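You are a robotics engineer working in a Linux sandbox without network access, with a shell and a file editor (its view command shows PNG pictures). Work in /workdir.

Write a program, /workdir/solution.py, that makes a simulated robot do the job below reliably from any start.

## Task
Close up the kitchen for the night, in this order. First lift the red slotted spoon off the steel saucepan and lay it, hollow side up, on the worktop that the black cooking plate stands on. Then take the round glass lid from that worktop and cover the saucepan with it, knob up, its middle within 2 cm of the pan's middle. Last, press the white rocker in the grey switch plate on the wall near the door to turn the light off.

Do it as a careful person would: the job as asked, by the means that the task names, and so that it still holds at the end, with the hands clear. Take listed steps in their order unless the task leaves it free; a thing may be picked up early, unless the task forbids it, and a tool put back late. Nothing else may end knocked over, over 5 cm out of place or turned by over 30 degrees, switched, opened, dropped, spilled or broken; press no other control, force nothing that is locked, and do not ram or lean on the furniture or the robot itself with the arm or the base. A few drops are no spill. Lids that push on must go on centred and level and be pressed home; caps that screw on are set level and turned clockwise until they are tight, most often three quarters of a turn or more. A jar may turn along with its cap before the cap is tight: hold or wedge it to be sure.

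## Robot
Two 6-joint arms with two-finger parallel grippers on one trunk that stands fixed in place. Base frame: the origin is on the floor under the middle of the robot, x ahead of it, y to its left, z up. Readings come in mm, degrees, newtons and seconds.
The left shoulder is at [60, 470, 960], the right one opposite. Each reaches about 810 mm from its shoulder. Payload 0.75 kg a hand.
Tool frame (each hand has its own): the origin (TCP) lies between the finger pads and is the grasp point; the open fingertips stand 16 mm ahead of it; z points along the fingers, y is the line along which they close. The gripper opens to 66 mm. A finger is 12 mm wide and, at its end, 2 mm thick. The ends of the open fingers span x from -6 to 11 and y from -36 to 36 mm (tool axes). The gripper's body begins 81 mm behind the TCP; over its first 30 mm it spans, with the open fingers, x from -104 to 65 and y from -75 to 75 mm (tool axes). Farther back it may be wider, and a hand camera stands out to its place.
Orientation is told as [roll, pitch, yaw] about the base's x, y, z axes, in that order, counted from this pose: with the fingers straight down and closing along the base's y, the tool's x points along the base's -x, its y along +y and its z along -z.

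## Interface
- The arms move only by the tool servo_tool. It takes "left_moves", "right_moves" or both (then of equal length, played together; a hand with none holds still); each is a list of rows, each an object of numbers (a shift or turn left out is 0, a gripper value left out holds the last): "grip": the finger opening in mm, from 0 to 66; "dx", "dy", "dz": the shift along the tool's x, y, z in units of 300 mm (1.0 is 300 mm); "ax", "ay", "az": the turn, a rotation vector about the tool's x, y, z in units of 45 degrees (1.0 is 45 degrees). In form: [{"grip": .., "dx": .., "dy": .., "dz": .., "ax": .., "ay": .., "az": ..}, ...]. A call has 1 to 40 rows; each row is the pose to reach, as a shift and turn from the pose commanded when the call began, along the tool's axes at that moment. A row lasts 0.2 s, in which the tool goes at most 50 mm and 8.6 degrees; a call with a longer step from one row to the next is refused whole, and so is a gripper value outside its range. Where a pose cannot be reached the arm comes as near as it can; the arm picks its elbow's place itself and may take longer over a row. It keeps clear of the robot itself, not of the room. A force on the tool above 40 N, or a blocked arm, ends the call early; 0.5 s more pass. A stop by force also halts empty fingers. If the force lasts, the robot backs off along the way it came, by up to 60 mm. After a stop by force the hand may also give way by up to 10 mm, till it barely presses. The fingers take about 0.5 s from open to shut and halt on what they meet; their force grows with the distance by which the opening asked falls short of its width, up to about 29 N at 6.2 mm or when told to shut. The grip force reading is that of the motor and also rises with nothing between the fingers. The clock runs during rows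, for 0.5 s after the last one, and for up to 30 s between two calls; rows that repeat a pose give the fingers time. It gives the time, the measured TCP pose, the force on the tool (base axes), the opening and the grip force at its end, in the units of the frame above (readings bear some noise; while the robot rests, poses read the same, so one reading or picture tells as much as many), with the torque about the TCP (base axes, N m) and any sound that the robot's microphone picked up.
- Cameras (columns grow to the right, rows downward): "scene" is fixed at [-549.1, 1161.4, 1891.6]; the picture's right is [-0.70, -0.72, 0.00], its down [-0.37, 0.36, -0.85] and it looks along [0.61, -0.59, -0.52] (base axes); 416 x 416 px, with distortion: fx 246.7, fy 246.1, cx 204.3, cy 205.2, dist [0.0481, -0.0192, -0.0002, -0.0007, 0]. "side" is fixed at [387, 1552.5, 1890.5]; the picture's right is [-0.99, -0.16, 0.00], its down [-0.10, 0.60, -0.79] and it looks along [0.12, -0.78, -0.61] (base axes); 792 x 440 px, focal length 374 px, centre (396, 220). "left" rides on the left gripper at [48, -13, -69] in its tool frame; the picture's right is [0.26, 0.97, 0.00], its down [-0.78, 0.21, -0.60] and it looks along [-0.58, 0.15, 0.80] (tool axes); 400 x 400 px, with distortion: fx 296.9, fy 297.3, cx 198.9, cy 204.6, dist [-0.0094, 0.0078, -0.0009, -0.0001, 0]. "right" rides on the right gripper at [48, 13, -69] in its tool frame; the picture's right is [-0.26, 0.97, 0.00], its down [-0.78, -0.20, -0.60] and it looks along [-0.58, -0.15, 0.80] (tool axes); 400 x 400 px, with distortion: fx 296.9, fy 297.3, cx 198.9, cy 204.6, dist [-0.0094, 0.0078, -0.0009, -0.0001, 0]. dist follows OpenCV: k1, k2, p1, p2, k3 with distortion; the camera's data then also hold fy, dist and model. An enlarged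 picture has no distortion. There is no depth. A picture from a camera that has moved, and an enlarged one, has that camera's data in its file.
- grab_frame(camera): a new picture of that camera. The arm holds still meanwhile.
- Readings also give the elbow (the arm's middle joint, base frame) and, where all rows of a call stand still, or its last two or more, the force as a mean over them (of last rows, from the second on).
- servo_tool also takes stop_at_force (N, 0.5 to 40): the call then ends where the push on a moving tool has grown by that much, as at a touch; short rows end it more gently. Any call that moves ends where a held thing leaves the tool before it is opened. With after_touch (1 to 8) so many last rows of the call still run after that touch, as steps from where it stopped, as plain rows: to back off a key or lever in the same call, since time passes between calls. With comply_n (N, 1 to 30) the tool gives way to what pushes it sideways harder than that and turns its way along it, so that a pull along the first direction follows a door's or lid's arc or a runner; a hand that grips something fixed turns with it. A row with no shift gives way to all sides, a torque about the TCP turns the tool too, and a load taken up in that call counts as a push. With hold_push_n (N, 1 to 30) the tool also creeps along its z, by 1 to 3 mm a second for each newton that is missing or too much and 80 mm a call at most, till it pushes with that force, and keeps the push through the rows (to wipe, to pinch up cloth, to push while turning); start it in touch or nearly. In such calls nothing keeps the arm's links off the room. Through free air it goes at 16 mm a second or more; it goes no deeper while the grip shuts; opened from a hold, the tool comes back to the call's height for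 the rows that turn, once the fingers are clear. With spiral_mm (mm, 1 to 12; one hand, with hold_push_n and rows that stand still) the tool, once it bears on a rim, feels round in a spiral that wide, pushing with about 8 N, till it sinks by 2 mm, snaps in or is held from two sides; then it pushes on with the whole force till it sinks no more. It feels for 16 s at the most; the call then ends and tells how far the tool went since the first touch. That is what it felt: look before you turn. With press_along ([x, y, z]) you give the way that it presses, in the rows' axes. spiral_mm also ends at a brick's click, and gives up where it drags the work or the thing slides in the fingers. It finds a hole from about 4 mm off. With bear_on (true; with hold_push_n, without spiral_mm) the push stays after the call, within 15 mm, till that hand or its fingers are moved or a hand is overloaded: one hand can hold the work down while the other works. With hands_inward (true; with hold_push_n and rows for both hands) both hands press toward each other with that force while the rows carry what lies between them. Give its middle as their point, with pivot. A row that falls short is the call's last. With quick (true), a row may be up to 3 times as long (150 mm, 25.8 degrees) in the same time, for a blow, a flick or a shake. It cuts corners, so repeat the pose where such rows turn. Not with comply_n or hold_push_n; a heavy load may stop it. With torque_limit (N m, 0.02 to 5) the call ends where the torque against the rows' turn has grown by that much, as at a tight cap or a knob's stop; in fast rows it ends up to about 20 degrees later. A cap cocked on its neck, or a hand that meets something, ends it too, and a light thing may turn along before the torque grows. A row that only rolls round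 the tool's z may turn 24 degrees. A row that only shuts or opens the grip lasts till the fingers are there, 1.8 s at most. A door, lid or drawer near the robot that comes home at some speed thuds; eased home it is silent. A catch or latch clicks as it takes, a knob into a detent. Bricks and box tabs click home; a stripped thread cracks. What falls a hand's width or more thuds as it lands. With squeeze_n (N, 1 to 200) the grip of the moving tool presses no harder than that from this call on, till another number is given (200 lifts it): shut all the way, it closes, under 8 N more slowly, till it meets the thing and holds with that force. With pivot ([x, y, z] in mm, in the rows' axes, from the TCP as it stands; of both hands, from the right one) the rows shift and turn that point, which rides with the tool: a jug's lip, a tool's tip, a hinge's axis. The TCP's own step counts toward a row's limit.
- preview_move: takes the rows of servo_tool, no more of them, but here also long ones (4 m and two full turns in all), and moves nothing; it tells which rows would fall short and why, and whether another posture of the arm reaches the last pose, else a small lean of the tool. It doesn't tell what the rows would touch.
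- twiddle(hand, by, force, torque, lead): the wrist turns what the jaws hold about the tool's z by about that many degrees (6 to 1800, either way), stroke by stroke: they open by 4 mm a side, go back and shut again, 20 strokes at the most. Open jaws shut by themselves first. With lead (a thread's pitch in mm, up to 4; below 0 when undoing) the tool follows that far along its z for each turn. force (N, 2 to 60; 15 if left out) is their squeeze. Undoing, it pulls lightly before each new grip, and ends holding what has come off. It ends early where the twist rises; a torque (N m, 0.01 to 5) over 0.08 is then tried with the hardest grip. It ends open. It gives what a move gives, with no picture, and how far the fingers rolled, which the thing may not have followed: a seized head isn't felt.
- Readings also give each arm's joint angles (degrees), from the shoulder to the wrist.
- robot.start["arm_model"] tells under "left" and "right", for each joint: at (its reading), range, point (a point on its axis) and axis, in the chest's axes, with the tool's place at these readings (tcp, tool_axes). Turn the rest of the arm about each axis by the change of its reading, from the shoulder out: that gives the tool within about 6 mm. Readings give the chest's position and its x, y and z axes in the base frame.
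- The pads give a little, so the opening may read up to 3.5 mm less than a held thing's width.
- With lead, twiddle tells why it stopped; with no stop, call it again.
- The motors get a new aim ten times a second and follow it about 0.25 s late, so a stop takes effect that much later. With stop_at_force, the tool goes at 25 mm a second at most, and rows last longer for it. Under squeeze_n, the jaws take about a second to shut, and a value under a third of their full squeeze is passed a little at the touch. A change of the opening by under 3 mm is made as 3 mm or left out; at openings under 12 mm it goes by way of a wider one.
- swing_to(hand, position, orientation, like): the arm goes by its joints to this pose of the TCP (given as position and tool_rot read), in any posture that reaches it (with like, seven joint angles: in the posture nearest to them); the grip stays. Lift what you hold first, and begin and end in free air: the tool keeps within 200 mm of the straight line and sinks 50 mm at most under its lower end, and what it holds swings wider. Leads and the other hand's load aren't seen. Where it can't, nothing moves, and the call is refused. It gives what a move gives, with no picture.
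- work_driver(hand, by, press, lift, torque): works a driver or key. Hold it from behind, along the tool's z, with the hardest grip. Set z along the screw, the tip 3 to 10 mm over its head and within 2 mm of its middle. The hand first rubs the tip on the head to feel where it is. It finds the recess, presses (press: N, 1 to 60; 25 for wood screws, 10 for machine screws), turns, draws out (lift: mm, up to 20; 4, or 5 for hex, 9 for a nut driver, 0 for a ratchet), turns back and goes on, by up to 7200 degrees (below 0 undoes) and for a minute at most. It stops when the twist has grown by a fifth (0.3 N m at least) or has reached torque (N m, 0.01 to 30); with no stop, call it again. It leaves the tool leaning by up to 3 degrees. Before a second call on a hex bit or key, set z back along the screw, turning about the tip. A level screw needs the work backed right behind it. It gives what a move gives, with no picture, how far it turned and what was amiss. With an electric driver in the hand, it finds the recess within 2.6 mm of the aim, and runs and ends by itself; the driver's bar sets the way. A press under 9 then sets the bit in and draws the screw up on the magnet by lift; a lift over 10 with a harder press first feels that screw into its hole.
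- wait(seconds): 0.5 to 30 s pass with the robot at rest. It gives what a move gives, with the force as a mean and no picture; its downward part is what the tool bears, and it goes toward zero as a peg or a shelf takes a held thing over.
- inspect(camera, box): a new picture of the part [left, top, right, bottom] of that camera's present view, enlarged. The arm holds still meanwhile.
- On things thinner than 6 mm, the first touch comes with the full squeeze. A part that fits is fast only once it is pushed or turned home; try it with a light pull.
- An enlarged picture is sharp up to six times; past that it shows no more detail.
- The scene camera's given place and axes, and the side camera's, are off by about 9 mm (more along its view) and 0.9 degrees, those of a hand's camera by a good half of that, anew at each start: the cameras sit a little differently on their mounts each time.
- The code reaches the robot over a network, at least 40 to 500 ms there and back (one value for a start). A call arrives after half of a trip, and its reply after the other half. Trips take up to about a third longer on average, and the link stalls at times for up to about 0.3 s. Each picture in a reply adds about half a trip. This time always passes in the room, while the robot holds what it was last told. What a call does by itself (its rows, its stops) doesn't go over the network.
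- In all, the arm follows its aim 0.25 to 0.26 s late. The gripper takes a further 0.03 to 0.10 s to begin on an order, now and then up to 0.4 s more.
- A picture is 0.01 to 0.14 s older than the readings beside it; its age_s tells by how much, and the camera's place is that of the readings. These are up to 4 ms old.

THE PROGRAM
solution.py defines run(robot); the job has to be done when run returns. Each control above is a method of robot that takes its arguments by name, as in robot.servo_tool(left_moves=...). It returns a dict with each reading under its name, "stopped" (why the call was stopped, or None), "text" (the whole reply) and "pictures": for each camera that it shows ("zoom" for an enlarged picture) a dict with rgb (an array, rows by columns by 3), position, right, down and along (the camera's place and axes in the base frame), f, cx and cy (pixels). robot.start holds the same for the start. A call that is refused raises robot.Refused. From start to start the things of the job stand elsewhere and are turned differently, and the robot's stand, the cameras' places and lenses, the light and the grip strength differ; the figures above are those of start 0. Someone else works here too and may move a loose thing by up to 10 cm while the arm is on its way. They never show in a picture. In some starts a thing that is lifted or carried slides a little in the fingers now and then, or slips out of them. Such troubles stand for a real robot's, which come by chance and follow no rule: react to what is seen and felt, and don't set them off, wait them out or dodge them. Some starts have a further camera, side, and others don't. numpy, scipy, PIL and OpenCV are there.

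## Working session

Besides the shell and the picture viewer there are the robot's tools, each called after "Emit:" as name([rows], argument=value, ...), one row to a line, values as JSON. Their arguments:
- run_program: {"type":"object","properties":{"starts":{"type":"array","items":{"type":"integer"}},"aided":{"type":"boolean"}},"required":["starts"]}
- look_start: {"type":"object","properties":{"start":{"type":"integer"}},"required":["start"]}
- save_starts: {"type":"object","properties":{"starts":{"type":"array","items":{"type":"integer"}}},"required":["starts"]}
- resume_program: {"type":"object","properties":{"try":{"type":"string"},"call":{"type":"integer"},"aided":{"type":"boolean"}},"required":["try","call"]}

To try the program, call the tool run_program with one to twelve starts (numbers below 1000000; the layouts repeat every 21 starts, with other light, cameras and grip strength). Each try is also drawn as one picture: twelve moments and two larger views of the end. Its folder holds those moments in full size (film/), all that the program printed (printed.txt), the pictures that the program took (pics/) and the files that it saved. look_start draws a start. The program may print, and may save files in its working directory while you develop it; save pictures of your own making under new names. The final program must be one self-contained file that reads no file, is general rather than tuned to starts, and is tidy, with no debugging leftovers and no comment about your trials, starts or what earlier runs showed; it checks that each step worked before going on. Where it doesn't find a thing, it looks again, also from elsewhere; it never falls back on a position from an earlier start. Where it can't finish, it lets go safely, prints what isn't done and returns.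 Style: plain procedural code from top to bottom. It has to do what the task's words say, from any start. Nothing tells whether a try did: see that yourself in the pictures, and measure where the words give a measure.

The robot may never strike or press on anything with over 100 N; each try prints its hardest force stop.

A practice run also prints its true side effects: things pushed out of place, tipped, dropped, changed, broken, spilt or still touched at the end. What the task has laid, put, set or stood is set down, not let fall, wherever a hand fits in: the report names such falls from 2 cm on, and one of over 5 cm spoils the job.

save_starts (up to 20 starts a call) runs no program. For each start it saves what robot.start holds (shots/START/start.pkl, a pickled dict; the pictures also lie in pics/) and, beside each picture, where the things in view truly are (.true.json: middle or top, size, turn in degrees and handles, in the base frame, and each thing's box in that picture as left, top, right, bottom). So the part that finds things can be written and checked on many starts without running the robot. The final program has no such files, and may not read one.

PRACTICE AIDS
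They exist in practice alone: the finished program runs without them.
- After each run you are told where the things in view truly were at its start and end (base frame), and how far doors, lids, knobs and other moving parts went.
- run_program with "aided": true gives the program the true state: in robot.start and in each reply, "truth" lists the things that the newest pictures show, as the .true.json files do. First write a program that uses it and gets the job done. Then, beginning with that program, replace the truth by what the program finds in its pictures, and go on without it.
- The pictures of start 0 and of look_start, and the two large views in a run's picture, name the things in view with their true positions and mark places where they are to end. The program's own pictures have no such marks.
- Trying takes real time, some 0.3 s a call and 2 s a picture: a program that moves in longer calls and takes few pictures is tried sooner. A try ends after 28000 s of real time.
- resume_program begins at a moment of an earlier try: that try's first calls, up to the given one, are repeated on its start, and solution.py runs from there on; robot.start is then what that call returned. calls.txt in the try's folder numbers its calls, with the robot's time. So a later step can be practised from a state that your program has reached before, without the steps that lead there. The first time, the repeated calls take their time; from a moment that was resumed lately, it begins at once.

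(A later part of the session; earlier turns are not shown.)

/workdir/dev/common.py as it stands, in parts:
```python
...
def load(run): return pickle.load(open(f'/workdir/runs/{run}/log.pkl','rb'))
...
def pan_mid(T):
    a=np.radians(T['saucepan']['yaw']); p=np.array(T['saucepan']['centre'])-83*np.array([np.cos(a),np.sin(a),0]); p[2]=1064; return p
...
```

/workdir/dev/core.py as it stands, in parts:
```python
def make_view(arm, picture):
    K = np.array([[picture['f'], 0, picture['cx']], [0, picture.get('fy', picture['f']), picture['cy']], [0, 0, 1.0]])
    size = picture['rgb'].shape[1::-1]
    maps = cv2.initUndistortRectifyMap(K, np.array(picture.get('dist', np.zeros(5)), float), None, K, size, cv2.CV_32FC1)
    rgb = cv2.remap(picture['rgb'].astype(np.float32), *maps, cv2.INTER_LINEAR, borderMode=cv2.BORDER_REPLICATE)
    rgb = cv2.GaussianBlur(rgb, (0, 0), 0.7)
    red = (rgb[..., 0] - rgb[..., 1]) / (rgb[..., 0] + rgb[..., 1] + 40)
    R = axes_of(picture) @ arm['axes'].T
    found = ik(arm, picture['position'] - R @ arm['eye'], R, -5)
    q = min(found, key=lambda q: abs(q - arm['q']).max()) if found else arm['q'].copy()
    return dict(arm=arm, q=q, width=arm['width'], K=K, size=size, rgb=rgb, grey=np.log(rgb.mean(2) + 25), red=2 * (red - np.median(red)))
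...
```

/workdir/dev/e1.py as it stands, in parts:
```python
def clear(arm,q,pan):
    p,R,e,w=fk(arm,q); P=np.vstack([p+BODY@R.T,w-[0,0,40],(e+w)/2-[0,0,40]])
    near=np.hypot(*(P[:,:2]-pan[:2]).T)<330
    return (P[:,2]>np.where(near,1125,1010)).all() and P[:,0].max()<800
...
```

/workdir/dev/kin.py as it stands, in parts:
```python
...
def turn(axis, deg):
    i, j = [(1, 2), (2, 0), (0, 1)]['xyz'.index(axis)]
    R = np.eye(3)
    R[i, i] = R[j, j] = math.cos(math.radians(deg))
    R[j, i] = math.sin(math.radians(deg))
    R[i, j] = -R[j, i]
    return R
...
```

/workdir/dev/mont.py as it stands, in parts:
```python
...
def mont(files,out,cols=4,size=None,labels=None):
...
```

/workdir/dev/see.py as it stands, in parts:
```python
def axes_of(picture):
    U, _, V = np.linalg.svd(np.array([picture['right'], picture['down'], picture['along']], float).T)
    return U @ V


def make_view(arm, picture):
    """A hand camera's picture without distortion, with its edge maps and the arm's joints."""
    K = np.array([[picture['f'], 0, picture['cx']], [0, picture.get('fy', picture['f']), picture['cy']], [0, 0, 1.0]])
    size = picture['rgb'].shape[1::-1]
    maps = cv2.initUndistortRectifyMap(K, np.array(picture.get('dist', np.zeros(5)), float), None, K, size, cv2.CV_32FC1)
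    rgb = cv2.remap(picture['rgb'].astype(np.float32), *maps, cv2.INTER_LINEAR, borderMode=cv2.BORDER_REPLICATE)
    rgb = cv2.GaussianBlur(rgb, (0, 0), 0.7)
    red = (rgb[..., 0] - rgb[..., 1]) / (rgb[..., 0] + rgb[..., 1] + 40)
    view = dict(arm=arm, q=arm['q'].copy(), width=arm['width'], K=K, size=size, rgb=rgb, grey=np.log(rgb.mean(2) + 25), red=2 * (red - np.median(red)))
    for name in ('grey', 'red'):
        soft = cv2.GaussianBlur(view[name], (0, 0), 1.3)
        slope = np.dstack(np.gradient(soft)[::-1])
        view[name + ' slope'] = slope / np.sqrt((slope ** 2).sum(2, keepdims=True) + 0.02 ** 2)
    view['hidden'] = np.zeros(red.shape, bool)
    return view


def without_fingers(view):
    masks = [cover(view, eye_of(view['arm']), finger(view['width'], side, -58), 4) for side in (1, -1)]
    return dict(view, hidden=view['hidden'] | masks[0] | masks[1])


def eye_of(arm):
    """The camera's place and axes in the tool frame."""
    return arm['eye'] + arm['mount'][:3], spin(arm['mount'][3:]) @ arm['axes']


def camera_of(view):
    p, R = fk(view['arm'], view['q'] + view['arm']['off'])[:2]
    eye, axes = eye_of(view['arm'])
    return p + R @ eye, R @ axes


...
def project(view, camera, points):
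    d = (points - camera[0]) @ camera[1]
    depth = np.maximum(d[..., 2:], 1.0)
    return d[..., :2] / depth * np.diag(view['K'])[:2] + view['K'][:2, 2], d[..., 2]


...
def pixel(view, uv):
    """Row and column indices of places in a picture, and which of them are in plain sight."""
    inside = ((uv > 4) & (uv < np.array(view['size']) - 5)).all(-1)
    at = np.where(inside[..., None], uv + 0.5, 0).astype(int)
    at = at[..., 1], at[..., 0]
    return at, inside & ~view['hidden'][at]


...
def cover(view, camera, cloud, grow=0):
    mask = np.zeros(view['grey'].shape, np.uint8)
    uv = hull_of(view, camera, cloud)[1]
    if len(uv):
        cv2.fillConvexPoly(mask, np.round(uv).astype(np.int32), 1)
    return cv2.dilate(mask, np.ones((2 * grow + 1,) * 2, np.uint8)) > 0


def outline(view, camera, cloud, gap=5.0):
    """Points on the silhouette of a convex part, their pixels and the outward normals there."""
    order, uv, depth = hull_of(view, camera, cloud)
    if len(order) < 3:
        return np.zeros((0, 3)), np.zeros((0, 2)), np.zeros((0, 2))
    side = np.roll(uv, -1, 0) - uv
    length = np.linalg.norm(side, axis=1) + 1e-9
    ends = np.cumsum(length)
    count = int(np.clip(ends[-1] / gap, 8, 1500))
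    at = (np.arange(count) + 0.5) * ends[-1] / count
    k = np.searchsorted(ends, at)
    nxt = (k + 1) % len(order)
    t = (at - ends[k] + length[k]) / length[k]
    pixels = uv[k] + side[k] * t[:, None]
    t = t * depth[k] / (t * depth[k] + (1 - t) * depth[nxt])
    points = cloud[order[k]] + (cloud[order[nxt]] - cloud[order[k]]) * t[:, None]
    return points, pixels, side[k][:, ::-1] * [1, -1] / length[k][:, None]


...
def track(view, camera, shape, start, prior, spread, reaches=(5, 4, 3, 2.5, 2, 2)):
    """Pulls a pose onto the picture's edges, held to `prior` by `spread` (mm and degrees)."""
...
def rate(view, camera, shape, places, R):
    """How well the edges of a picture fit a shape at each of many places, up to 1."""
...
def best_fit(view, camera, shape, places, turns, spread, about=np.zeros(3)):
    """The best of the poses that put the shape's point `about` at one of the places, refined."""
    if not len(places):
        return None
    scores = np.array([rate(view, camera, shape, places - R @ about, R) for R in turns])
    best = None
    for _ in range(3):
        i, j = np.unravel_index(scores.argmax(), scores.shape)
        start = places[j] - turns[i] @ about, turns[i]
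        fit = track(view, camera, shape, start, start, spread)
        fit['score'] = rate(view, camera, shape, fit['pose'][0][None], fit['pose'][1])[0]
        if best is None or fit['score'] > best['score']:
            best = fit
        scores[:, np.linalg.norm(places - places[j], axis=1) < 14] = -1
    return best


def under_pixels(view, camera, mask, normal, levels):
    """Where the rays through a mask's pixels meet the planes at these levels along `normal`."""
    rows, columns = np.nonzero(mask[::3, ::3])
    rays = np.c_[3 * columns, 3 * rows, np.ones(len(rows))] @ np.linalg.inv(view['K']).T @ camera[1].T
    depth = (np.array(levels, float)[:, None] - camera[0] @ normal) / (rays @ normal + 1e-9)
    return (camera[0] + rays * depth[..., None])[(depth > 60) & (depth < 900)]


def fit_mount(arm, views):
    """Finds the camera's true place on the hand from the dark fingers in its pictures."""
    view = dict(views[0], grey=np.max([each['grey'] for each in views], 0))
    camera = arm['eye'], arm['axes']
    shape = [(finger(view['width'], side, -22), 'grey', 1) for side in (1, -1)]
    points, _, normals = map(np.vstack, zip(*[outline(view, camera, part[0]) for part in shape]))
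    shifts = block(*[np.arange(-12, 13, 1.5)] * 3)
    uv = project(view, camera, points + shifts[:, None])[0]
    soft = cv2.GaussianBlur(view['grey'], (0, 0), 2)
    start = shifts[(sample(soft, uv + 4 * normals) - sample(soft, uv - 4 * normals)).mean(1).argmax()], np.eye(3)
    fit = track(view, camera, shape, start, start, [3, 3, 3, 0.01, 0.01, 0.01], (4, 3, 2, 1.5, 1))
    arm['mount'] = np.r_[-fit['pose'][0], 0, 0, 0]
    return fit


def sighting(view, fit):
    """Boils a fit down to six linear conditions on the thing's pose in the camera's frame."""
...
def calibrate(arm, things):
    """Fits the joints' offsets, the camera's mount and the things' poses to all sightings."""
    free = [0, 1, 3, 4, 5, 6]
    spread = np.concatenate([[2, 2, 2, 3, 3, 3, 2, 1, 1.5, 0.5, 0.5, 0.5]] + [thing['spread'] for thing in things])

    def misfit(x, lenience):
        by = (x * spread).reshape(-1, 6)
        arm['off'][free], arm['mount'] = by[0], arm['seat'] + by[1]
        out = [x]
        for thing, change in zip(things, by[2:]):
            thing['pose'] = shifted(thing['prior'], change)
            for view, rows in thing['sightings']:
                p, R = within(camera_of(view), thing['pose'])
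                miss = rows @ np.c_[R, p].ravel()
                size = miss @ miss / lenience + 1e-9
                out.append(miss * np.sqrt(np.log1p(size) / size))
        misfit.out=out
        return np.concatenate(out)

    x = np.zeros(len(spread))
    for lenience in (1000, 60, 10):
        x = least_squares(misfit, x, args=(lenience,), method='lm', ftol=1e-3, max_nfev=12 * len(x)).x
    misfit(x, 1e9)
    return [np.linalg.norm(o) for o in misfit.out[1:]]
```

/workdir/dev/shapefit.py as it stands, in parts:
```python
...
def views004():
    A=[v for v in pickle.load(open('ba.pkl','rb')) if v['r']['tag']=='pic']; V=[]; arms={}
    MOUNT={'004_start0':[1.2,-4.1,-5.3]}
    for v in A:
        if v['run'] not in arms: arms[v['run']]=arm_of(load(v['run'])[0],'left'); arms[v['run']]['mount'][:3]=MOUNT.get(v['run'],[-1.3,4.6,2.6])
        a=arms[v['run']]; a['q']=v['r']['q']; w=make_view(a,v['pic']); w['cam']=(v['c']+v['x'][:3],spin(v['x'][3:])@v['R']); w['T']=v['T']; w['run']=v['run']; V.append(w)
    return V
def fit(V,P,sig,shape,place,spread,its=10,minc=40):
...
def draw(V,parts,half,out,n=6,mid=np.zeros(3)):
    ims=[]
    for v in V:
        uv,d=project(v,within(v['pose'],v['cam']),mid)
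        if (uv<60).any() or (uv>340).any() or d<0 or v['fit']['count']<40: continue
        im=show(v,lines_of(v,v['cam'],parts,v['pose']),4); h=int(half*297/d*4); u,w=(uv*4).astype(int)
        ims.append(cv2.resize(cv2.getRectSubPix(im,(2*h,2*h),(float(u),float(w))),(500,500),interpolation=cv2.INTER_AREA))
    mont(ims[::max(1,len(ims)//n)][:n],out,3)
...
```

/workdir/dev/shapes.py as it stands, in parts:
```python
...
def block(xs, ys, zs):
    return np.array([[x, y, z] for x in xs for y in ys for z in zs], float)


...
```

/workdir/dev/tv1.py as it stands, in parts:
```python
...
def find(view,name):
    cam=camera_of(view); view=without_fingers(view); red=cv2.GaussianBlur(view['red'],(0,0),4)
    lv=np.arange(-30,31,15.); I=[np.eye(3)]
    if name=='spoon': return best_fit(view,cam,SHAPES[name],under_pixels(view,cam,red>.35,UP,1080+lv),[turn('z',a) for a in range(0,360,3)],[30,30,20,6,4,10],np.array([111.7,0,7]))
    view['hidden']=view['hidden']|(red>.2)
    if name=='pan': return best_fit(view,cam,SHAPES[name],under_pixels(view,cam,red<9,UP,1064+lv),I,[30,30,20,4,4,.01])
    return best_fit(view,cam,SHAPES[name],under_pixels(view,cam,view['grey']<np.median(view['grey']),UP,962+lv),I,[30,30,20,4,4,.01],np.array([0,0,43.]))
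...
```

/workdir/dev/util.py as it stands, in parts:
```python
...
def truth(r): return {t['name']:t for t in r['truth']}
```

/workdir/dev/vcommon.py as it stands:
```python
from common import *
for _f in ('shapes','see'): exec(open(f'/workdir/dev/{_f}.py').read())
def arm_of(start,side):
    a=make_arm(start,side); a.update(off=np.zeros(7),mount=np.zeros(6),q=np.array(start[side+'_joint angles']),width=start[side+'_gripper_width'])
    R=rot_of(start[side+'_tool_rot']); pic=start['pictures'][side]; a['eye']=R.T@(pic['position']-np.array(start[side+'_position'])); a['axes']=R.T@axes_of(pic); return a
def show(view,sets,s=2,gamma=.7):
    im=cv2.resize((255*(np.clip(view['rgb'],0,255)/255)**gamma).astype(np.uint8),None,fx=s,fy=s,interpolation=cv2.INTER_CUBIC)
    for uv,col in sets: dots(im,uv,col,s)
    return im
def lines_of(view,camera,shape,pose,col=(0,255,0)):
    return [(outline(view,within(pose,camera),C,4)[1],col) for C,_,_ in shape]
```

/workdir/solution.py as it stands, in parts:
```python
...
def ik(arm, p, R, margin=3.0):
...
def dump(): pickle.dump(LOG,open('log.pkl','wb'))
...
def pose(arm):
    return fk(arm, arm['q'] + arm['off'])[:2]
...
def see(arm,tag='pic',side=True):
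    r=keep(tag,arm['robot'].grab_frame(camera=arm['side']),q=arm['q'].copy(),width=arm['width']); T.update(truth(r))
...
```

View /tmp/m.png

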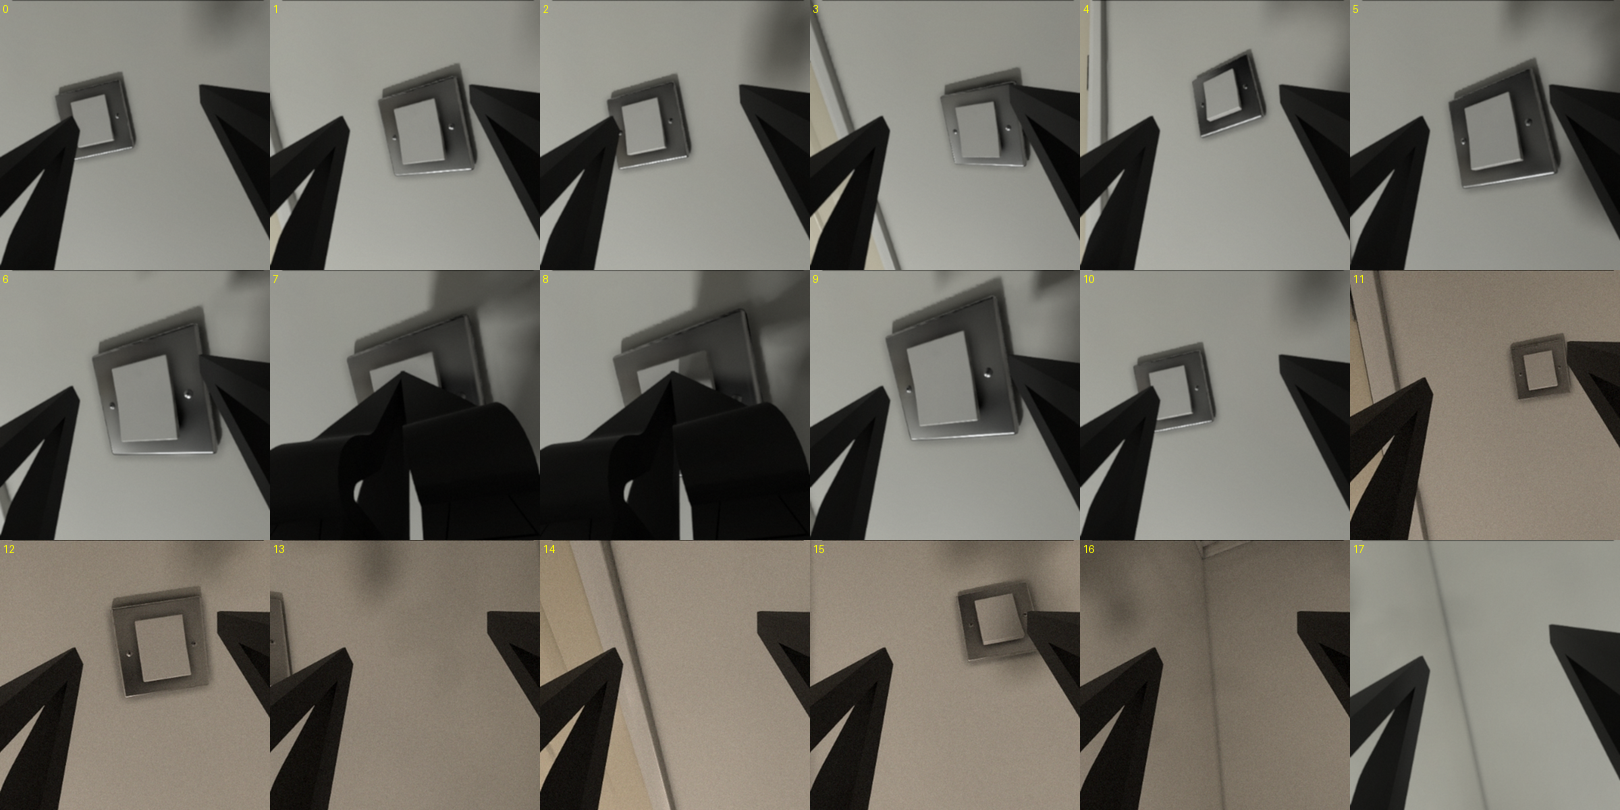

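```bash
cd /workdir/dev; python3 - <<'E'
s=open('see.py').read()
s=s.replace("""    view = dict(arm=arm, q=arm['q'].copy(), width""","""    R = axes_of(picture) @ arm['axes'].T
    q = min(ik(arm, picture['position'] - R @ arm['eye'], R, -5) or [arm['q']], key=lambda q: abs(q - arm['q']).max())
    view = dict(arm=arm, q=q if abs(q - arm['q']).max() < 3 else arm['q'], width""")
open('see.py','w').write(s)
E
cat > sf4.py <<'E'
from shapefit import *
WALL=turn('z',180)@turn('x',90)
def shape(P): return [(np.r_[block([-P['a'],P['a']],[P['b']],[P['zt'],-5]),block([-P['a'],P['a']],[-P['b2']],[P['zb']])],'grey',-1),(block([-P['c'],P['c']],[-P['d2'],P['d']],[P['z0'],P['z1']]),'grey',1)]
P=dict(a=20,b=28,b2=28,zt=4,zb=-2,c=43,d=43,d2=43,z0=-4,z1=-12)
G=[]
for run in ('011_start2','011_start17','009_start2'):
    L=load(run); a=arm_of(L[0],'right'); V=[]
    for l in L:
        if l['tag']=='sw' and l['width']>60: a['q']=np.array(l['q']); a['width']=l['width']; V.append(make_view(a,l['pictures']['right']))
    print(fit_mount(a,V[:1])['shares'],a['mount']); a['seat']=a['mount'].copy(); V=[without_fingers(v) for v in V]; K=[]
    c=np.array(truth(L[0])['light switch rocker']['centre'])
    for v in V:
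        cam=camera_of(v); f=best_fit(v,cam,shape(P),under_pixels(v,cam,v['grey']>np.median(v['grey'])-.3,np.array([0,1.,0]),np.arange(-560,-821,-13)),[WALL],[20,20,20,5,5,5])
        if f is not None: print('%.2f'%f['score'],f['count'],f['shares'],f['pose'][0]-c,end=' | ')
        if f is not None and f['score']>.5: v['fit']=f; K.append(v)
    print(); G.append((a,K,c))
for it in range(3):
    for a,K,c in G:
        th=dict(prior=(c,WALL),spread=[4,2,2,.3,.3,.3],sightings=[sighting(v,v['fit']) for v in K]); print(np.round(calibrate(a,[th]),1),a['off'],a['mount'],th['pose'][0]-c)
        for v in K: v['cam']=camera_of(v); v['th']=th
    AV=sum([g[1] for g in G],[]); parts=fit(AV,P,{},shape,lambda v:v['th']['pose'],[1,1,1,.3,.3,.3],6,25)
    for v in AV: v['fit']=track(v,v['cam'],parts,v['pose'],v['pose'],[9,9,9,3,3,3],(2,2))
draw(AV,parts,65,'/tmp/m.png',6); mont(['/tmp/m.png'],'/tmp/m.png',1,900)
V=views004()
def pp(v): return pan_mid(v['T']),turn('z',v['T']['saucepan']['yaw'])
def hs(P): return [(rod((120,P['z0'],P['w0'],3),(170,P['z1'],P['w1'],3)),'grey',0),(rod((170,P['z1'],P['w1'],3),(245,P['z2'],P['w2'],3)),'grey',0)]
fit(V,dict(z0=-10,w0=10,z1=-2,w1=10,z2=2,w2=11),dict(z0=8,z1=8,z2=8),hs,pp,[.5,.5,.5,.2,.2,.3],10,15)
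E
time python3 sf4.py
```

```text
[0.82 0.68] [ 1.09  0.71 -6.45  0.    0.    0.  ]
0.69 60 [0.45 0.59] [-9.62 -4.28  4.33] | 0.63 107 [0.3  0.81] [-4.96  8.38  5.91] | 0.60 89 [0.69 0.61] [-2.67 18.61  6.63] | 0.51 80 [0.34 0.73] [-3.08 13.23 -3.4 ] | 0.78 77 [0.19 0.92] [-16.7  -13.52  -5.59] | 0.61 129 [0.68 0.61] [-3.06 11.35  5.89] | 0.48 133 [0.64 0.58] [-1.76 11.4   2.31] | 0.54 141 [0.37 0.77] [-10.07  -2.89   5.57] | 0.68 76 [0.52 0.74] [-4.6  13.7   7.63] | 
[0.94 0.85] [-6.11 -7.35 -0.44  0.    0.    0.  ]
0.69 59 [0.28 0.84] [17.26 -4.01 -2.3 ] | 0.55 79 [0.39 0.47] [ 8.07  3.15 -6.72] | 0.24 19 [0.34 0.08] [ 76.39   5.56 -16.69] | 0.29 25 [0.3  0.36] [-260.69  -85.21 -126.26] | 0.57 64 [0.24 0.73] [ 10.18   3.47 -11.96] | 0.22 12 [0.6  0.43] [ 539.68  136.77 -707.27] | 0.46 24 [0.55 0.78] [ 62.92 -65.46 -33.7 ] | 0.38 15 [0.29 0.3 ] [-126.74  177.68 -490.3 ] | 
[0.82 0.68] [ 1.15  0.7  -6.81  0.    0.    0.  ]
0.22 13 [0.27 0.38] [ 884.92   -4.   -141.32] | 0.25 16 [0.08 0.71] [ 876.89   -9.75 -167.93] | 0.27 17 [0.25 0.74] [873.52 -21.98 248.63] | 0.27 18 [0.31 0.74] [794.82  -7.73 251.64] | 0.18 8 [0.33 0.  ] [  67.05 -146.14   -4.6 ] | 0.54 81 [0.56 0.74] [-2.56 27.76  5.87] | 0.56 104 [0.6  0.61] [-1.38 20.4   2.38] | 0.42 118 [0.54 0.54] [-1.99 11.01  6.8 ] | 0.45 132 [0.43 0.72] [-2.04  9.82  6.56] | 0.67 75 [0.51 0.75] [-4.7  13.68  7.47] | 
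[11.3  4.7  7.2 10.1 18.7  1.3 17.2  5.1] [-1.88  1.26  0.    0.85  0.22 -1.01 -1.36] [ 0.53  1.24 -6.34  0.24  0.06 -0.16] [-9.37  1.66  0.39]
[ 6.2  3.4 10.6] [ 0.29  0.91  0.   -1.38 -1.46  0.84 -0.63] [-6.42 -7.59 -1.02  0.19  0.07  0.02] [ 3.29 -0.25 -1.13]
[6.5 6.  7.2] [-1.99  2.77  0.    0.69  0.63 -1.55 -0.65] [ 0.65  1.21 -6.42  0.26  0.06 -0.13] [-7.11  1.61 -0.05]
{'a': 20.35, 'b': 27.48, 'b2': 27.78, 'zt': 4.17, 'zb': -0.13, 'c': 43.21, 'd': 42.11, 'd2': 44.32, 'z0': -7.12, 'z1': -11.96} med [0.66, 0.41] shares [0.33 0.58] 14
[1.3 1.8 3.3 3.5 3.1 2.9 2.2 1.6] [-1.86  0.47  0.    1.62  0.28 -1.48 -1.61] [ 0.47  1.5  -6.46  0.19  0.06 -0.22] [-8.24  2.88 -0.69]
[2.8 3.3 1.8] [-0.28  0.79  0.   -1.21 -1.24  0.76 -1.45] [-6.61 -7.55 -0.67  0.29  0.01 -0.01] [ 2.45  0.1  -0.99]
[1.5 6.2 0.5] [-0.11  2.23  0.    0.64 -0.15 -1.1  -1.24] [ 0.8   0.89 -6.87  0.13  0.01 -0.08] [-4.98  1.03 -0.15]
{'a': 20.32, 'b': 27.11, 'b2': 27.55, 'zt': 3.8, 'zb': 1.02, 'c': 42.49, 'd': 41.58, 'd2': 44.11, 'z0': -6.61, 'z1': -15.06} med [0.57, 0.37] shares [0.38 0.7 ] 14
[1.2 2.  2.6 3.2 2.9 3.  2.3 1.6] [-1.18  0.48  0.    1.71 -0.06 -1.59 -1.52] [ 0.34  1.2  -6.48  0.03  0.08 -0.16] [-7.71  2.76 -0.79]
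[2.2 2.8 1.2] [-1.59 -0.11  0.   -0.22 -1.35 -0.36 -2.54] [-5.54 -7.22 -0.97  0.28 -0.05 -0.09] [-1.47 -0.88 -0.16]
[1.7 2.1 1.3] [-0.98  1.93  0.    0.7  -0.1  -0.99 -1.31] [ 0.92  1.26 -6.96  0.22 -0.01 -0.16] [-7.7   1.51 -0.32]
{'a': 20.16, 'b': 24.88, 'b2': 27.87, 'zt': 4.65, 'zb': 0.36, 'c': 42.42, 'd': 41.72, 'd2': 44.43, 'z0': -7.32, 'z1': -15.74} med [0.52, 0.34] shares [0.38 0.75] 14
{'z0': -7.77, 'w0': 9.88, 'z1': -8.22, 'w1': 11.43, 'z2': 0.44, 'w2': 13.1} med [0.36, 0.42] shares [0.64 0.55] 86
real	0m41.477s
user	0m38.893s
sys	0m5.492s
```

View /tmp/m.png

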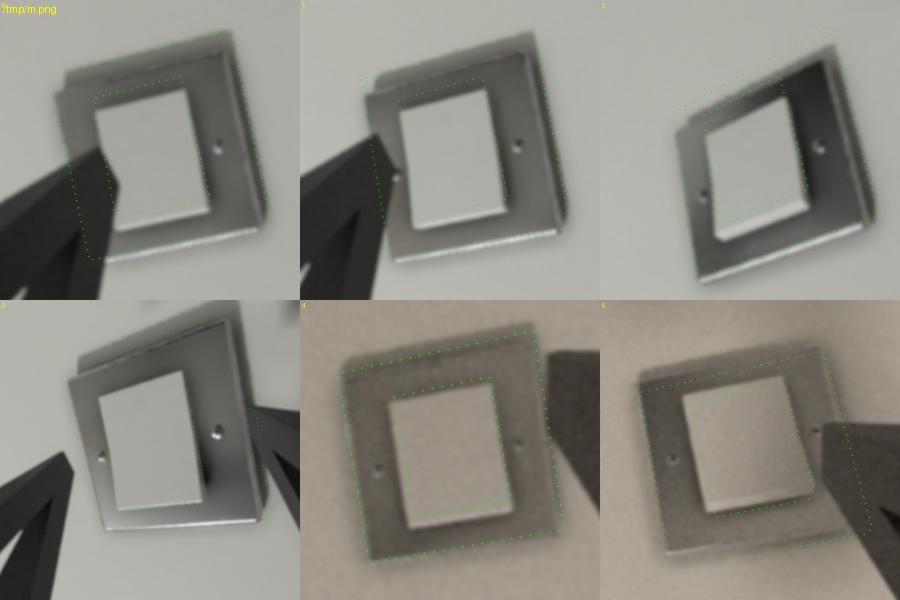

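```bash
cd /workdir/dev; python3 - <<'E'
s=open('sf4.py').read()
s=s[:s.index('V=views004()')]
s=s.replace("def shape(P): return [(np.r_[block([-P['a'],P['a']],[P['b']],[P['zt'],-5]),block([-P['a'],P['a']],[-P['b2']],[P['zb']])],'grey',-1),(block([-P['c'],P['c']],[-P['d2'],P['d']],[P['z0'],P['z1']]),'grey',1)]",
"def shape(P): return [(np.r_[block([-P['a'],P['a']],[P['b']],[3.3,P['zt']]),block([-P['a'],P['a']],[-P['b']],[-3.3])],'grey',-1)]\ndef plate(P): return [(block([-P['c'],P['c']],[-P['d2'],P['d']],[P['z0']]),'grey',0)]")
s=s.replace("P=dict(a=20,b=28,b2=28,zt=4,zb=-2,c=43,d=43,d2=43,z0=-4,z1=-12)","P=dict(a=19,b=25,zt=-4)")
s=s.replace("if f is not None and f['score']>.5:","if f is not None and f['score']>.45 and np.linalg.norm(f['pose'][0]-c)<45:").replace("if f is not None: print(","if f is not None and run<'011_start17x': print(")
s=s.replace("draw(AV,parts,65,'/tmp/m.png',6)","for v in AV: v['rp']=v['pose']\npl=fit(AV,dict(c=43,d=43,d2=41,z0=-5),{},plate,lambda v:v['rp'],[.01]*6,8,10)\nfor v in AV: v['fit']['count']=99\ndraw(AV,parts+pl,65,'/tmp/m.png',6)")
open('sf4.py','w').write(s)
E
time python3 sf4.py
```

```text
[0.82 0.68] [ 1.09  0.71 -6.45  0.    0.    0.  ]

[0.94 0.85] [-6.11 -7.35 -0.44  0.    0.    0.  ]
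0.73 38 [0.93] [ 8.01 40.42  3.34] | 0.72 61 [0.91] [ 4.84 23.61 -5.9 ] | 0.28 11 [0.38] [ 85.89 -58.88 -16.23] | 0.37 19 [0.5] [-246.34    5.98 -110.58] | 0.73 49 [0.92] [ 0.61 35.36  5.32] | 0.28 5 [0.5] [ 488.3   148.45 -631.9 ] | 0.29 8 [0.73] [ 57.32 -58.45 -32.56] | 0.38 9 [0.6] [-221.78   -6.36 -647.83] | 
[0.82 0.68] [ 1.15  0.7  -6.81  0.    0.    0.  ]
0.10 3 [0.3] [853.88 -28.48 484.8 ] | 0.16 7 [0.35] [563.78  73.99 -68.43] | 0.10 3 [0.27] [556.49  36.61 395.11] | 0.11 3 [0.27] [467.34  49.59 373.4 ] | 0.24 8 [0.35] [  68.8  -185.    -12.89] | 0.66 37 [0.93] [-0.21 31.72  8.43] | 0.68 52 [0.87] [ 0.04 22.83  5.  ] | 0.54 65 [0.79] [-0.07 15.39  3.79] | 0.60 66 [0.86] [ 0.23 16.42  3.69] | 0.66 38 [0.93] [ 0.55 31.63  8.49] | 
[6.3 2.3 5.4 4.7 9.6 1.9 3.7 3.5 6.4] [ 2.63  1.04  0.    1.51 -0.18 -2.1  -0.68] [-0.7   0.29 -4.59 -0.19  0.29  0.04] [2.64 2.66 0.72]
[ 8.2  2.5 12.1] [-2.    2.68  0.   -0.64 -2.11 -1.63 -2.59] [-8.12 -7.36  1.08 -0.03  0.07 -0.08] [-0.55  3.06  0.1 ]
[7.7 3.6 2.1 1.6 7.8] [ 2.14  1.55  0.    1.15 -0.07 -2.11 -0.72] [ 0.37  0.48 -6.22 -0.13  0.1   0.02] [ 1.36  1.61 -0.05]
{'a': 19.08, 'b': 24.82, 'zt': -3.48} med [0.4] shares [0.86] 9
[6.7 2.2 6.  4.7 1.5 2.3 3.5 3.3 6.7] [ 2.03  0.86  0.    1.8   0.11 -2.52 -0.63] [-0.69  0.4  -4.59 -0.09  0.27  0.02] [2.04 2.93 0.6 ]Traceback (most recent call last):
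  File "/workdir/dev/sf4.py", line 20, in <module>
    th=dict(prior=(c,WALL),spread=[4,2,2,.3,.3,.3],sightings=[sighting(v,v['fit']) for v in K]); print(np.round(calibrate(a,[th]),1),a['off'],a['mount'],th['pose'][0]-c)
                                                              ~~~~~~~~^^^^^^^^^^^^
  File "<string>", line 226, in sighting
ValueError: operands could not be broadcast together with shapes (6,6) (0,0) 

real	0m17.342s
user	0m18.562s
sys	0m1.595s
```

View /tmp/m.png

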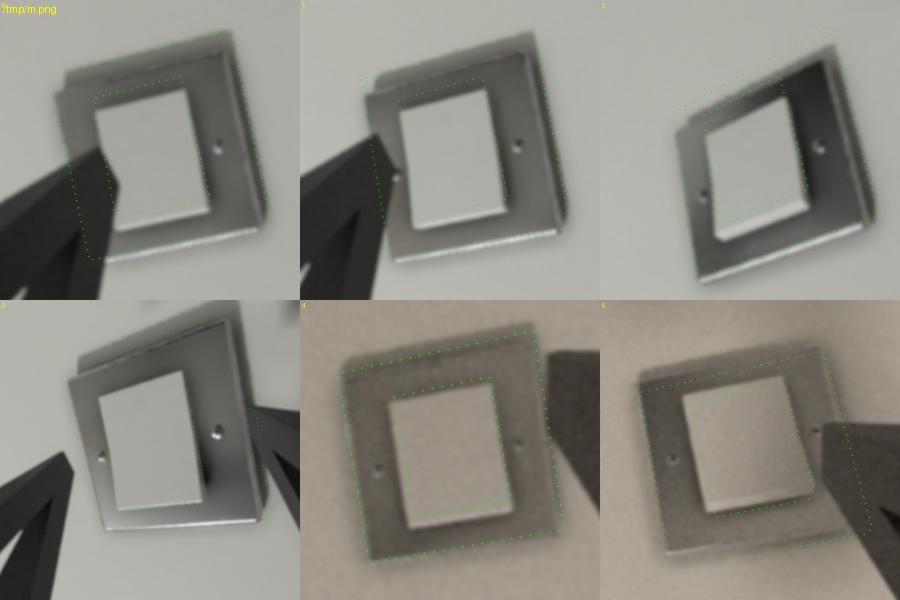

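```bash
cd /workdir/dev; sed -i "s/P=dict(a=19,b=25,zt=-4)/P=dict(a=21.6,b=28.2,zt=-4)/; s/if f is not None and run<'011_start17x': print/if f is not None and f['score']>.45: print/; s/dict(c=43,d=43,d2=41,z0=-5)/dict(c=43,d=43,d2=43,z0=-5)/" sf4.py; time python3 sf4.py 2>&1 | tail -22
```

```text
[0.82 0.68] [ 1.09  0.71 -6.45  0.    0.    0.  ]
0.65 38 [0.93] [-9.65  6.01  5.8 ] | 0.70 55 [0.87] [-9.7   2.34  6.46] | 0.75 50 [0.91] [-8.57  5.05  5.94] | 0.65 51 [0.89] [-9.5   3.51  7.69] | 0.74 44 [0.94] [-8.05  5.88  6.88] | 0.74 65 [0.9] [-7.73  3.07  5.29] | 0.65 74 [0.89] [-7.28  1.4   5.69] | 0.68 82 [0.93] [-6.87  1.46  5.79] | 0.66 38 [0.93] [-8.71  6.32  5.78] | 
[0.94 0.85] [-6.11 -7.35 -0.44  0.    0.    0.  ]
0.73 38 [0.93] [13.97  3.15 -0.07] | 0.72 63 [0.93] [ 8.72  2.11 -6.47] | 0.72 50 [0.94] [ 6.45 10.52 -7.64] | 
[0.82 0.68] [ 1.15  0.7  -6.81  0.    0.    0.  ]
0.65 37 [0.93] [-9.74  5.83  5.85] | 0.68 52 [0.87] [-10.12   2.65   6.59] | 0.53 68 [0.83] [-7.52  1.5   6.51] | 0.59 66 [0.86] [-7.81  1.48  6.2 ] | 0.66 38 [0.93] [-9.02  5.93  5.7 ] | 
[1.3 1.1 1.3 1.  1.8 1.2 1.2 0.9 1.9] [ 0.77 -0.15  0.    0.79  0.8   0.09 -1.6 ] [ 0.91  0.36 -7.02 -0.01 -0.03  0.03] [-1.92 -0.14  0.9 ]
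[1.  2.9 1.8] [ 0.24 -0.19  0.    0.23 -3.08 -0.53 -2.58] [-6.46 -7.23 -1.12 -0.16  0.02 -0.1 ] [-0.78 -0.29 -0.41]
[1.6 0.9 0.7 0.8 2. ] [ 0.45 -0.61  0.    1.11  1.07 -0.06 -1.65] [ 1.28  0.5  -6.93 -0.   -0.02 -0.  ] [-1.5   0.02  0.28]
{'a': 21.71, 'b': 28.19, 'zt': -3.18} med [0.25] shares [0.9] 17
[1.2 1.1 1.3 1.  1.8 1.1 1.  0.9 1.7] [ 0.53 -0.29  0.    0.86  0.87 -0.05 -1.52] [ 0.95  0.44 -6.82  0.01 -0.02  0.01] [-2.3   0.04  1.19]
[0.8 2.6 1.5] [ 0.25 -0.35  0.    0.38 -3.13 -0.71 -2.76] [-6.22 -7.23 -1.09 -0.17  0.01 -0.1 ] [-0.72 -0.44 -0.18]
[1.4 1.  0.8 0.7 1.8] [ 0.18 -0.74  0.    1.19  1.24 -0.16 -1.58] [ 1.36  0.57 -6.82  0.04 -0.03 -0.01] [-1.57  0.21  0.42]
{'a': 21.77, 'b': 28.2, 'zt': -2.93} med [0.25] shares [0.89] 17
[1.2 1.  1.3 1.  1.8 1.1 1.  0.9 1.7] [ 0.37 -0.32  0.    0.89  0.9  -0.08 -1.49] [ 0.96  0.47 -6.77  0.02 -0.01  0.01] [-2.65  0.13  1.24]
[0.7 2.4 1.4] [ 0.28 -0.41  0.    0.44 -3.15 -0.77 -2.8 ] [-6.11 -7.24 -1.11 -0.18  0.   -0.1 ] [-0.6  -0.54 -0.12]
[1.4 1.  0.8 0.7 1.8] [ 0.03 -0.74  0.    1.19  1.26 -0.18 -1.54] [ 1.36  0.6  -6.82  0.06 -0.03 -0.02] [-1.97  0.26  0.42]
{'a': 21.8, 'b': 28.2, 'zt': -2.88} med [0.24] shares [0.9] 17
{'c': 44.2, 'd': 41.67, 'd2': 42.65, 'z0': -5.85} med [0.64] shares [0.59] 17
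real	0m17.696s
user	0m18.913s
sys	0m1.677s
```

View /tmp/m.png

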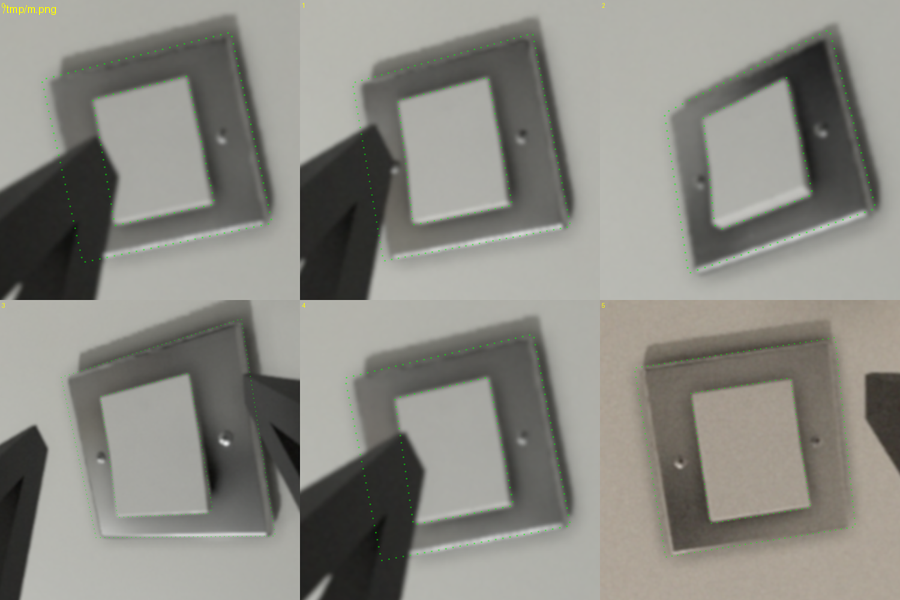

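```bash
mkdir -p /workdir/src; cd /workdir/src; cat > 00_head.py <<'E'
"""Closes the kitchen for the night: spoon off the pan, lid on the pan, light off.

The left arm surveys the worktop with its hand camera, fits its own joint offsets to what it sees,
and moves the spoon and the lid. The right arm finds the wall switch and presses it.
Units are mm and degrees. A pose is a pair (position, rotation matrix).
"""
import math

import cv2
import numpy as np
from scipy.optimize import least_squares

UP = np.array([0.0, 0.0, 1.0])
DOWN = np.diag([-1.0, 1.0, -1.0])
WORKTOP = 910.0
PLATE_TOP = WORKTOP + 65
# Height of each thing's origin at rest: the pan's rim, the lid's band, the spoon's shaft on the pan.
REST = {'pan': PLATE_TOP + 89, 'lid': WORKTOP + 9, 'spoon': PLATE_TOP + 98}
LID_SEAT = 6.0
KNOB = np.array([0.0, 0.0, 43.0])


# ---------------------------------------------------------------- geometry

def turn(axis, deg):
    i, j = [(1, 2), (2, 0), (0, 1)]['xyz'.index(axis)]
    R = np.eye(3)
    R[i, i] = R[j, j] = math.cos(math.radians(deg))
    R[j, i] = math.sin(math.radians(deg))
    R[i, j] = -R[j, i]
    return R


def spin(vector):
    return cv2.Rodrigues(np.radians(np.array(vector, float)))[0]


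def turn_between(A, B):
    return np.degrees(cv2.Rodrigues(A.T @ B)[0][:, 0])


def unit(deg):
    return turn('z', deg)[:, 0]


def heading(vector):
    return math.degrees(math.atan2(vector[1], vector[0]))


def slant(R):
    return math.degrees(math.acos(np.clip(R[2, 2], -1, 1)))


def wrap(deg):
    return (deg + 180.0) % 360.0 - 180.0


def norm(vector):
    return np.linalg.norm(vector, axis=-1)


def within(pose, other):
    """The pose `other` in the frame of `pose`."""
    return pose[1].T @ (other[0] - pose[0]), pose[1].T @ other[1]


def shifted(pose, by):
    return pose[0] + by[:3], pose[1] @ spin(by[3:])


def hand_for(pose, held):
    """The hand's pose that brings a thing, held so in the tool frame, to `pose`."""
    R = pose[1] @ held[1].T
    return pose[0] - R @ held[0], R


def tool_frame(azimuth, tilt, roll=0):
    """Fingers leaning from straight down by `tilt` toward `azimuth`."""
    return turn('z', azimuth) @ turn('y', -tilt) @ DOWN @ turn('z', roll)


E
cat > 10_arm.py <<'E'
# ---------------------------------------------------------------- arm kinematics and motion

HAND = np.array([[0.0, 0, 1], [0, 1, 0], [-1, 0, 0]])
# How far the joints trail their aim after a move down, after a move up, and just after a stop.
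LAG = [[0.2, 1.7, 0, 0.8, 0.2, 0.5, 0.2], [-0.2, 0.3, 0, -0.1, -0.2, -0.3, -0.2], [0] * 7]


def make_arm(robot, side):
    start = robot.start
    model = start['arm_model'][side]
    points, at = np.array(model['point']), model['at']
    upper, fore = points[3] - points[1], points[5] - points[3]
    arm = dict(robot=robot, side=side, sign=model['axis'][0][2], range=np.array(model['range']),
               shoulder=points[1] + start['chest position'],
               upper=norm(upper), fore=norm(fore), hand=norm(model['tcp'] - points[5]),
               lean=math.degrees(math.atan2(upper[0], upper[2])) - at[1],
               bend=math.degrees(math.atan2(-fore[2], fore[0])) - at[1] - at[3],
               off=np.zeros(7), mount=np.zeros(6), lag=np.array(LAG), way=np.full(7, 2), load=None)
    note(arm, start)
    arm['aim'] = arm['q'].copy()
    roll, pitch, yaw = start[side + '_tool_rot']
    hand = np.array(start[side + '_position']), turn('z', yaw) @ turn('y', pitch) @ turn('x', roll) @ DOWN
    picture = start['pictures'][side]
    arm['eye'], arm['axes'] = within(hand, (np.array(picture['position']), axes_of(picture)))
    return arm


def note(arm, reply):
    arm['q'] = np.array(reply[arm['side'] + '_joint angles'], float)
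    arm['width'] = reply[arm['side'] + '_gripper_width']


def fk(arm, q):
    """The tool's position and rotation, the elbow and the wrist."""
    base = turn('z', arm['sign'] * q[0])
    elbow = arm['shoulder'] + arm['upper'] * (base @ turn('y', q[1] + arm['lean']))[:, 2]
    fore = base @ turn('y', q[1] + q[3] + arm['bend'])
    wrist = elbow + arm['fore'] * fore[:, 0]
    R = fore @ turn('x', arm['sign'] * q[4]) @ turn('y', q[5]) @ turn('x', arm['sign'] * q[6]) @ HAND
    return wrist + arm['hand'] * R[:, 2], R, elbow, wrist


def ik(arm, p, R, margin=1.5):
    """All elbow-up postures that reach a pose with this margin to the joints' limits."""
    wrist = p - arm['hand'] * R[:, 2] - arm['shoulder']
    a, b, d, found = arm['upper'], arm['fore'], norm(wrist), []
    if not 60 < d < a + b - 1:
        return found
    for back in (0, 1):
        azimuth = wrap(heading(wrist) + 180 * back)
        out = norm(wrist[:2]) * (1 - 2 * back)
        lean = math.atan2(out, wrist[2]) - math.acos((a * a + d * d - b * b) / (2 * a * d))
        dip = math.degrees(math.atan2(a * math.cos(lean) - wrist[2], out - a * math.sin(lean)))
        M = (turn('z', azimuth) @ turn('y', dip)).T @ R @ HAND.T
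        raised = math.degrees(lean) - arm['lean']
        for f in (1, -1):
            q = np.array([arm['sign'] * azimuth, raised, 0, wrap(dip - arm['bend'] - raised),
                          arm['sign'] * heading([-f * M[2, 0], f * M[1, 0]]),
                          f * math.degrees(math.acos(np.clip(M[0, 0], -1, 1))),
                          arm['sign'] * heading([f * M[0, 2], f * M[0, 1]])])
            read = q - arm['off']
            if np.delete((read >= arm['range'][:, 0] + margin) & (read <= arm['range'][:, 1] - margin), 2).all():
                found.append(q)
    return found


def joints(arm):
    return arm['q'] + arm['off']


def pose_of(arm):
    return fk(arm, joints(arm))[:2]


def nearest(arm, p, R, like, most=360):
    found = [q for q in ik(arm, p, R) if abs(q - like).max() < most]
    return min(found, key=lambda q: abs(q - like).max(), default=None)


def blend(arm, a, b, step=25.0):
    """Postures evenly between two."""
    count = math.ceil(max(1, norm(fk(arm, b)[0] - fk(arm, a)[0]) / step, abs(b - a).max() * 4 / step))
    return [a + (b - a) * (k + 1) / count for k in range(count)]


def line(arm, q, p, R=None, step=10.0):
    """Postures that take the tool straight to a pose, or None."""
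    start, A = fk(arm, q)[:2]
    twist = np.zeros(3) if R is None else turn_between(A, R)
    count = math.ceil(max(1, norm(p - start) / step, norm(twist) * 5 / step))
    path = []
    for share in np.arange(1, count + 1) / count:
        q = nearest(arm, start + (p - start) * share, A @ spin(twist * share), q, 30)
        if q is None:
            return None
        path.append(q)
    return path


def send(arm, aims, **options):
    """Plays joint aims as rows of servo_tool. Tells why the arm stopped early, if it did."""
    fine = []
    for last, aim in zip([arm['aim']] + aims, aims):
        for count in range(1, 200):
            part = [last + (aim - last) * k / count for k in range(count + 1)]
            ends = [fk(arm, q) for q in part]
            if all(norm(b[0] - a[0]) < 44 and norm(turn_between(a[1], b[1])) < 7.5 for a, b in zip(ends, ends[1:])):
                break
        fine += part[1:]
    while fine:
        rows, batch, fine = [], fine[:40], fine[40:]
        for aim in batch:
            shift, R = within(fk(arm, arm['aim']), fk(arm, aim))
            values = np.r_[shift / 300, turn_between(np.eye(3), R) / 45]
            rows.append(dict(zip(('dx', 'dy', 'dz', 'ax', 'ay', 'az'), values.tolist())))
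        reply = arm['robot'].servo_tool(**{arm['side'] + '_moves': rows}, **options)
        note(arm, reply)
        arm['aim'] = batch[-1]
        if reply['stopped']:
            arm['aim'], arm['way'] = arm['q'].copy(), np.full(7, 2)
            return reply['stopped']
    return None


def follow(arm, path, learn=True, **options):
    """Moves through postures, aiming ahead by the lag that each joint has shown."""
    last, turned, lag, aims = arm['q'], arm['q'], arm['q'] - arm['aim'], []
    for q in path:
        q = q - arm['off']
        way = np.where(q - last > 0.1, 1, np.where(q - last < -0.1, 0, arm['way']))
        turned = np.where(way != arm['way'], last, turned)
        lag = np.where(way != arm['way'], arm['lag'][way, range(7)], lag)
        last = np.where(abs(q - last) > 0.1, q, last)
        arm['way'] = way
        aims.append(q - np.clip(lag, -5, 5))
    stopped = send(arm, aims, **options)
    if learn and not stopped:
        for j in np.flatnonzero(abs(arm['q'] - turned) > 1.0):
            arm['lag'][arm['way'][j], j] = arm['q'][j] - arm['aim'][j]
    return stopped


def go(arm, path, close=2.0):
    """Follows a path through free air and corrects its end."""
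    stopped = follow(arm, path)
    for _ in range(2):
        if stopped or norm(pose_of(arm)[0] - fk(arm, path[-1])[0]) < close:
            break
        stopped = follow(arm, path[-1:])
    return stopped


def grip(arm, width):
    rows = [{'grip': float(width)}] * 4
    note(arm, arm['robot'].servo_tool(**{arm['side'] + '_moves': rows}))


E
cat > 20_shapes.py <<'E'
# ---------------------------------------------------------------- shapes

def ring(radius, z, stretch=1.0, x=0.0, slope=0.0, count=64):
    a = np.linspace(0, 2 * np.pi, count, endpoint=False)
    along = stretch * radius * np.cos(a)
    return np.c_[x + along, radius * np.sin(a), z + slope * along]


def rod(*sections):
    """A bar along x, from oval sections (x, z, half width, half height)."""
    a = np.linspace(0, 2 * np.pi, 12, endpoint=False)
    return np.vstack([np.c_[np.full(12, x), b * np.cos(a), z + c * np.sin(a)] for x, z, b, c in sections])


def block(xs, ys, zs):
    return np.stack(np.meshgrid(xs, ys, zs, indexing='ij'), -1).reshape(-1, 3).astype(float)


def finger(width, side, back):
    """One finger in the tool frame, from its tip to z = back."""
    k = 16.7 - back
    corners = [(5, 0, 16.7), (5, 1.8, 16.7), (5 + 0.31 * k, 0.077 * k, back), (5 + 0.21 * k, 1.8 + 0.414 * k, back)]
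    return np.array([[s * x, side * (width / 2 + 0.4 + y), z] for s in (1, -1) for x, y, z in corners])


# A shape is a list of convex parts: its points, the channel that shows its outline, and whether
# that channel rises (1) or falls (-1) outward, or may do either (0).
BOWL = np.r_[ring(33, 7.1, 1.45, 111.7, 0.12, 32), ring(17, -2, 1.45, 111.7, 0.12, 16)] @ turn('x', -9).T
SHAPES = {
    'pan': [(ring(88.4, 0), 'grey', 0), (ring(83, -5.5), 'grey', 0)],
    'handle': [(rod((110, -8, 10, 3), (170, -8, 11.4, 3)), 'grey', 0),
               (rod((170, -8, 11.4, 3), (250, 1, 13, 3)), 'grey', 0)],
    'lid': [(np.r_[ring(18.8, 38), ring(19.9, 43.9), ring(18.2, 46), ring(11, 48.5)], 'grey', 1),
            (np.r_[ring(88.7, -3), ring(89.9, 0.3)], 'grey', 0),
            (ring(79.2, 0), 'grey', 0)],
    'spoon': [(rod((-43, -0.6, 4.7, 3.9), (59, 2, 4.1, 3.9)), 'red', -1),
              (BOWL, 'red', -1),
              (rod((-163, -4.3, 7.5, 5), (-152, -4.3, 12, 7), (-134, -4.3, 13, 9), (-43.4, -1.1, 8.3, 6.2)), 'grey', 0)],
    'rocker': [(block([-22, 22], [-28.3, 28.3], [0]), 'grey', -1)],
}


E
python3 - <<'E'
s=open('/workdir/dev/see.py').read()
import re
def cut(s,name):
    a=s.index('def '+name+'('); b=s.find('\n\n\ndef ',a); return s[:a]+(s[b+3:] if b>0 else '')
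for n in ('within','shifted'): s=cut(s,n)
s=s.replace('''def make_view(arm, picture):
    """A hand camera's picture without distortion, with its edge maps and the arm's joints."""
''','''def look(arm):
    """A picture of the hand's camera without distortion, with its edge maps and the arm's joints."""
    picture = arm['robot'].grab_frame(camera=arm['side'])['pictures'][arm['side']]
''')
s=s.replace("""    q = min(ik(arm, picture['position'] - R @ arm['eye'], R, -5) or [arm['q']], key=lambda q: abs(q - arm['q']).max())
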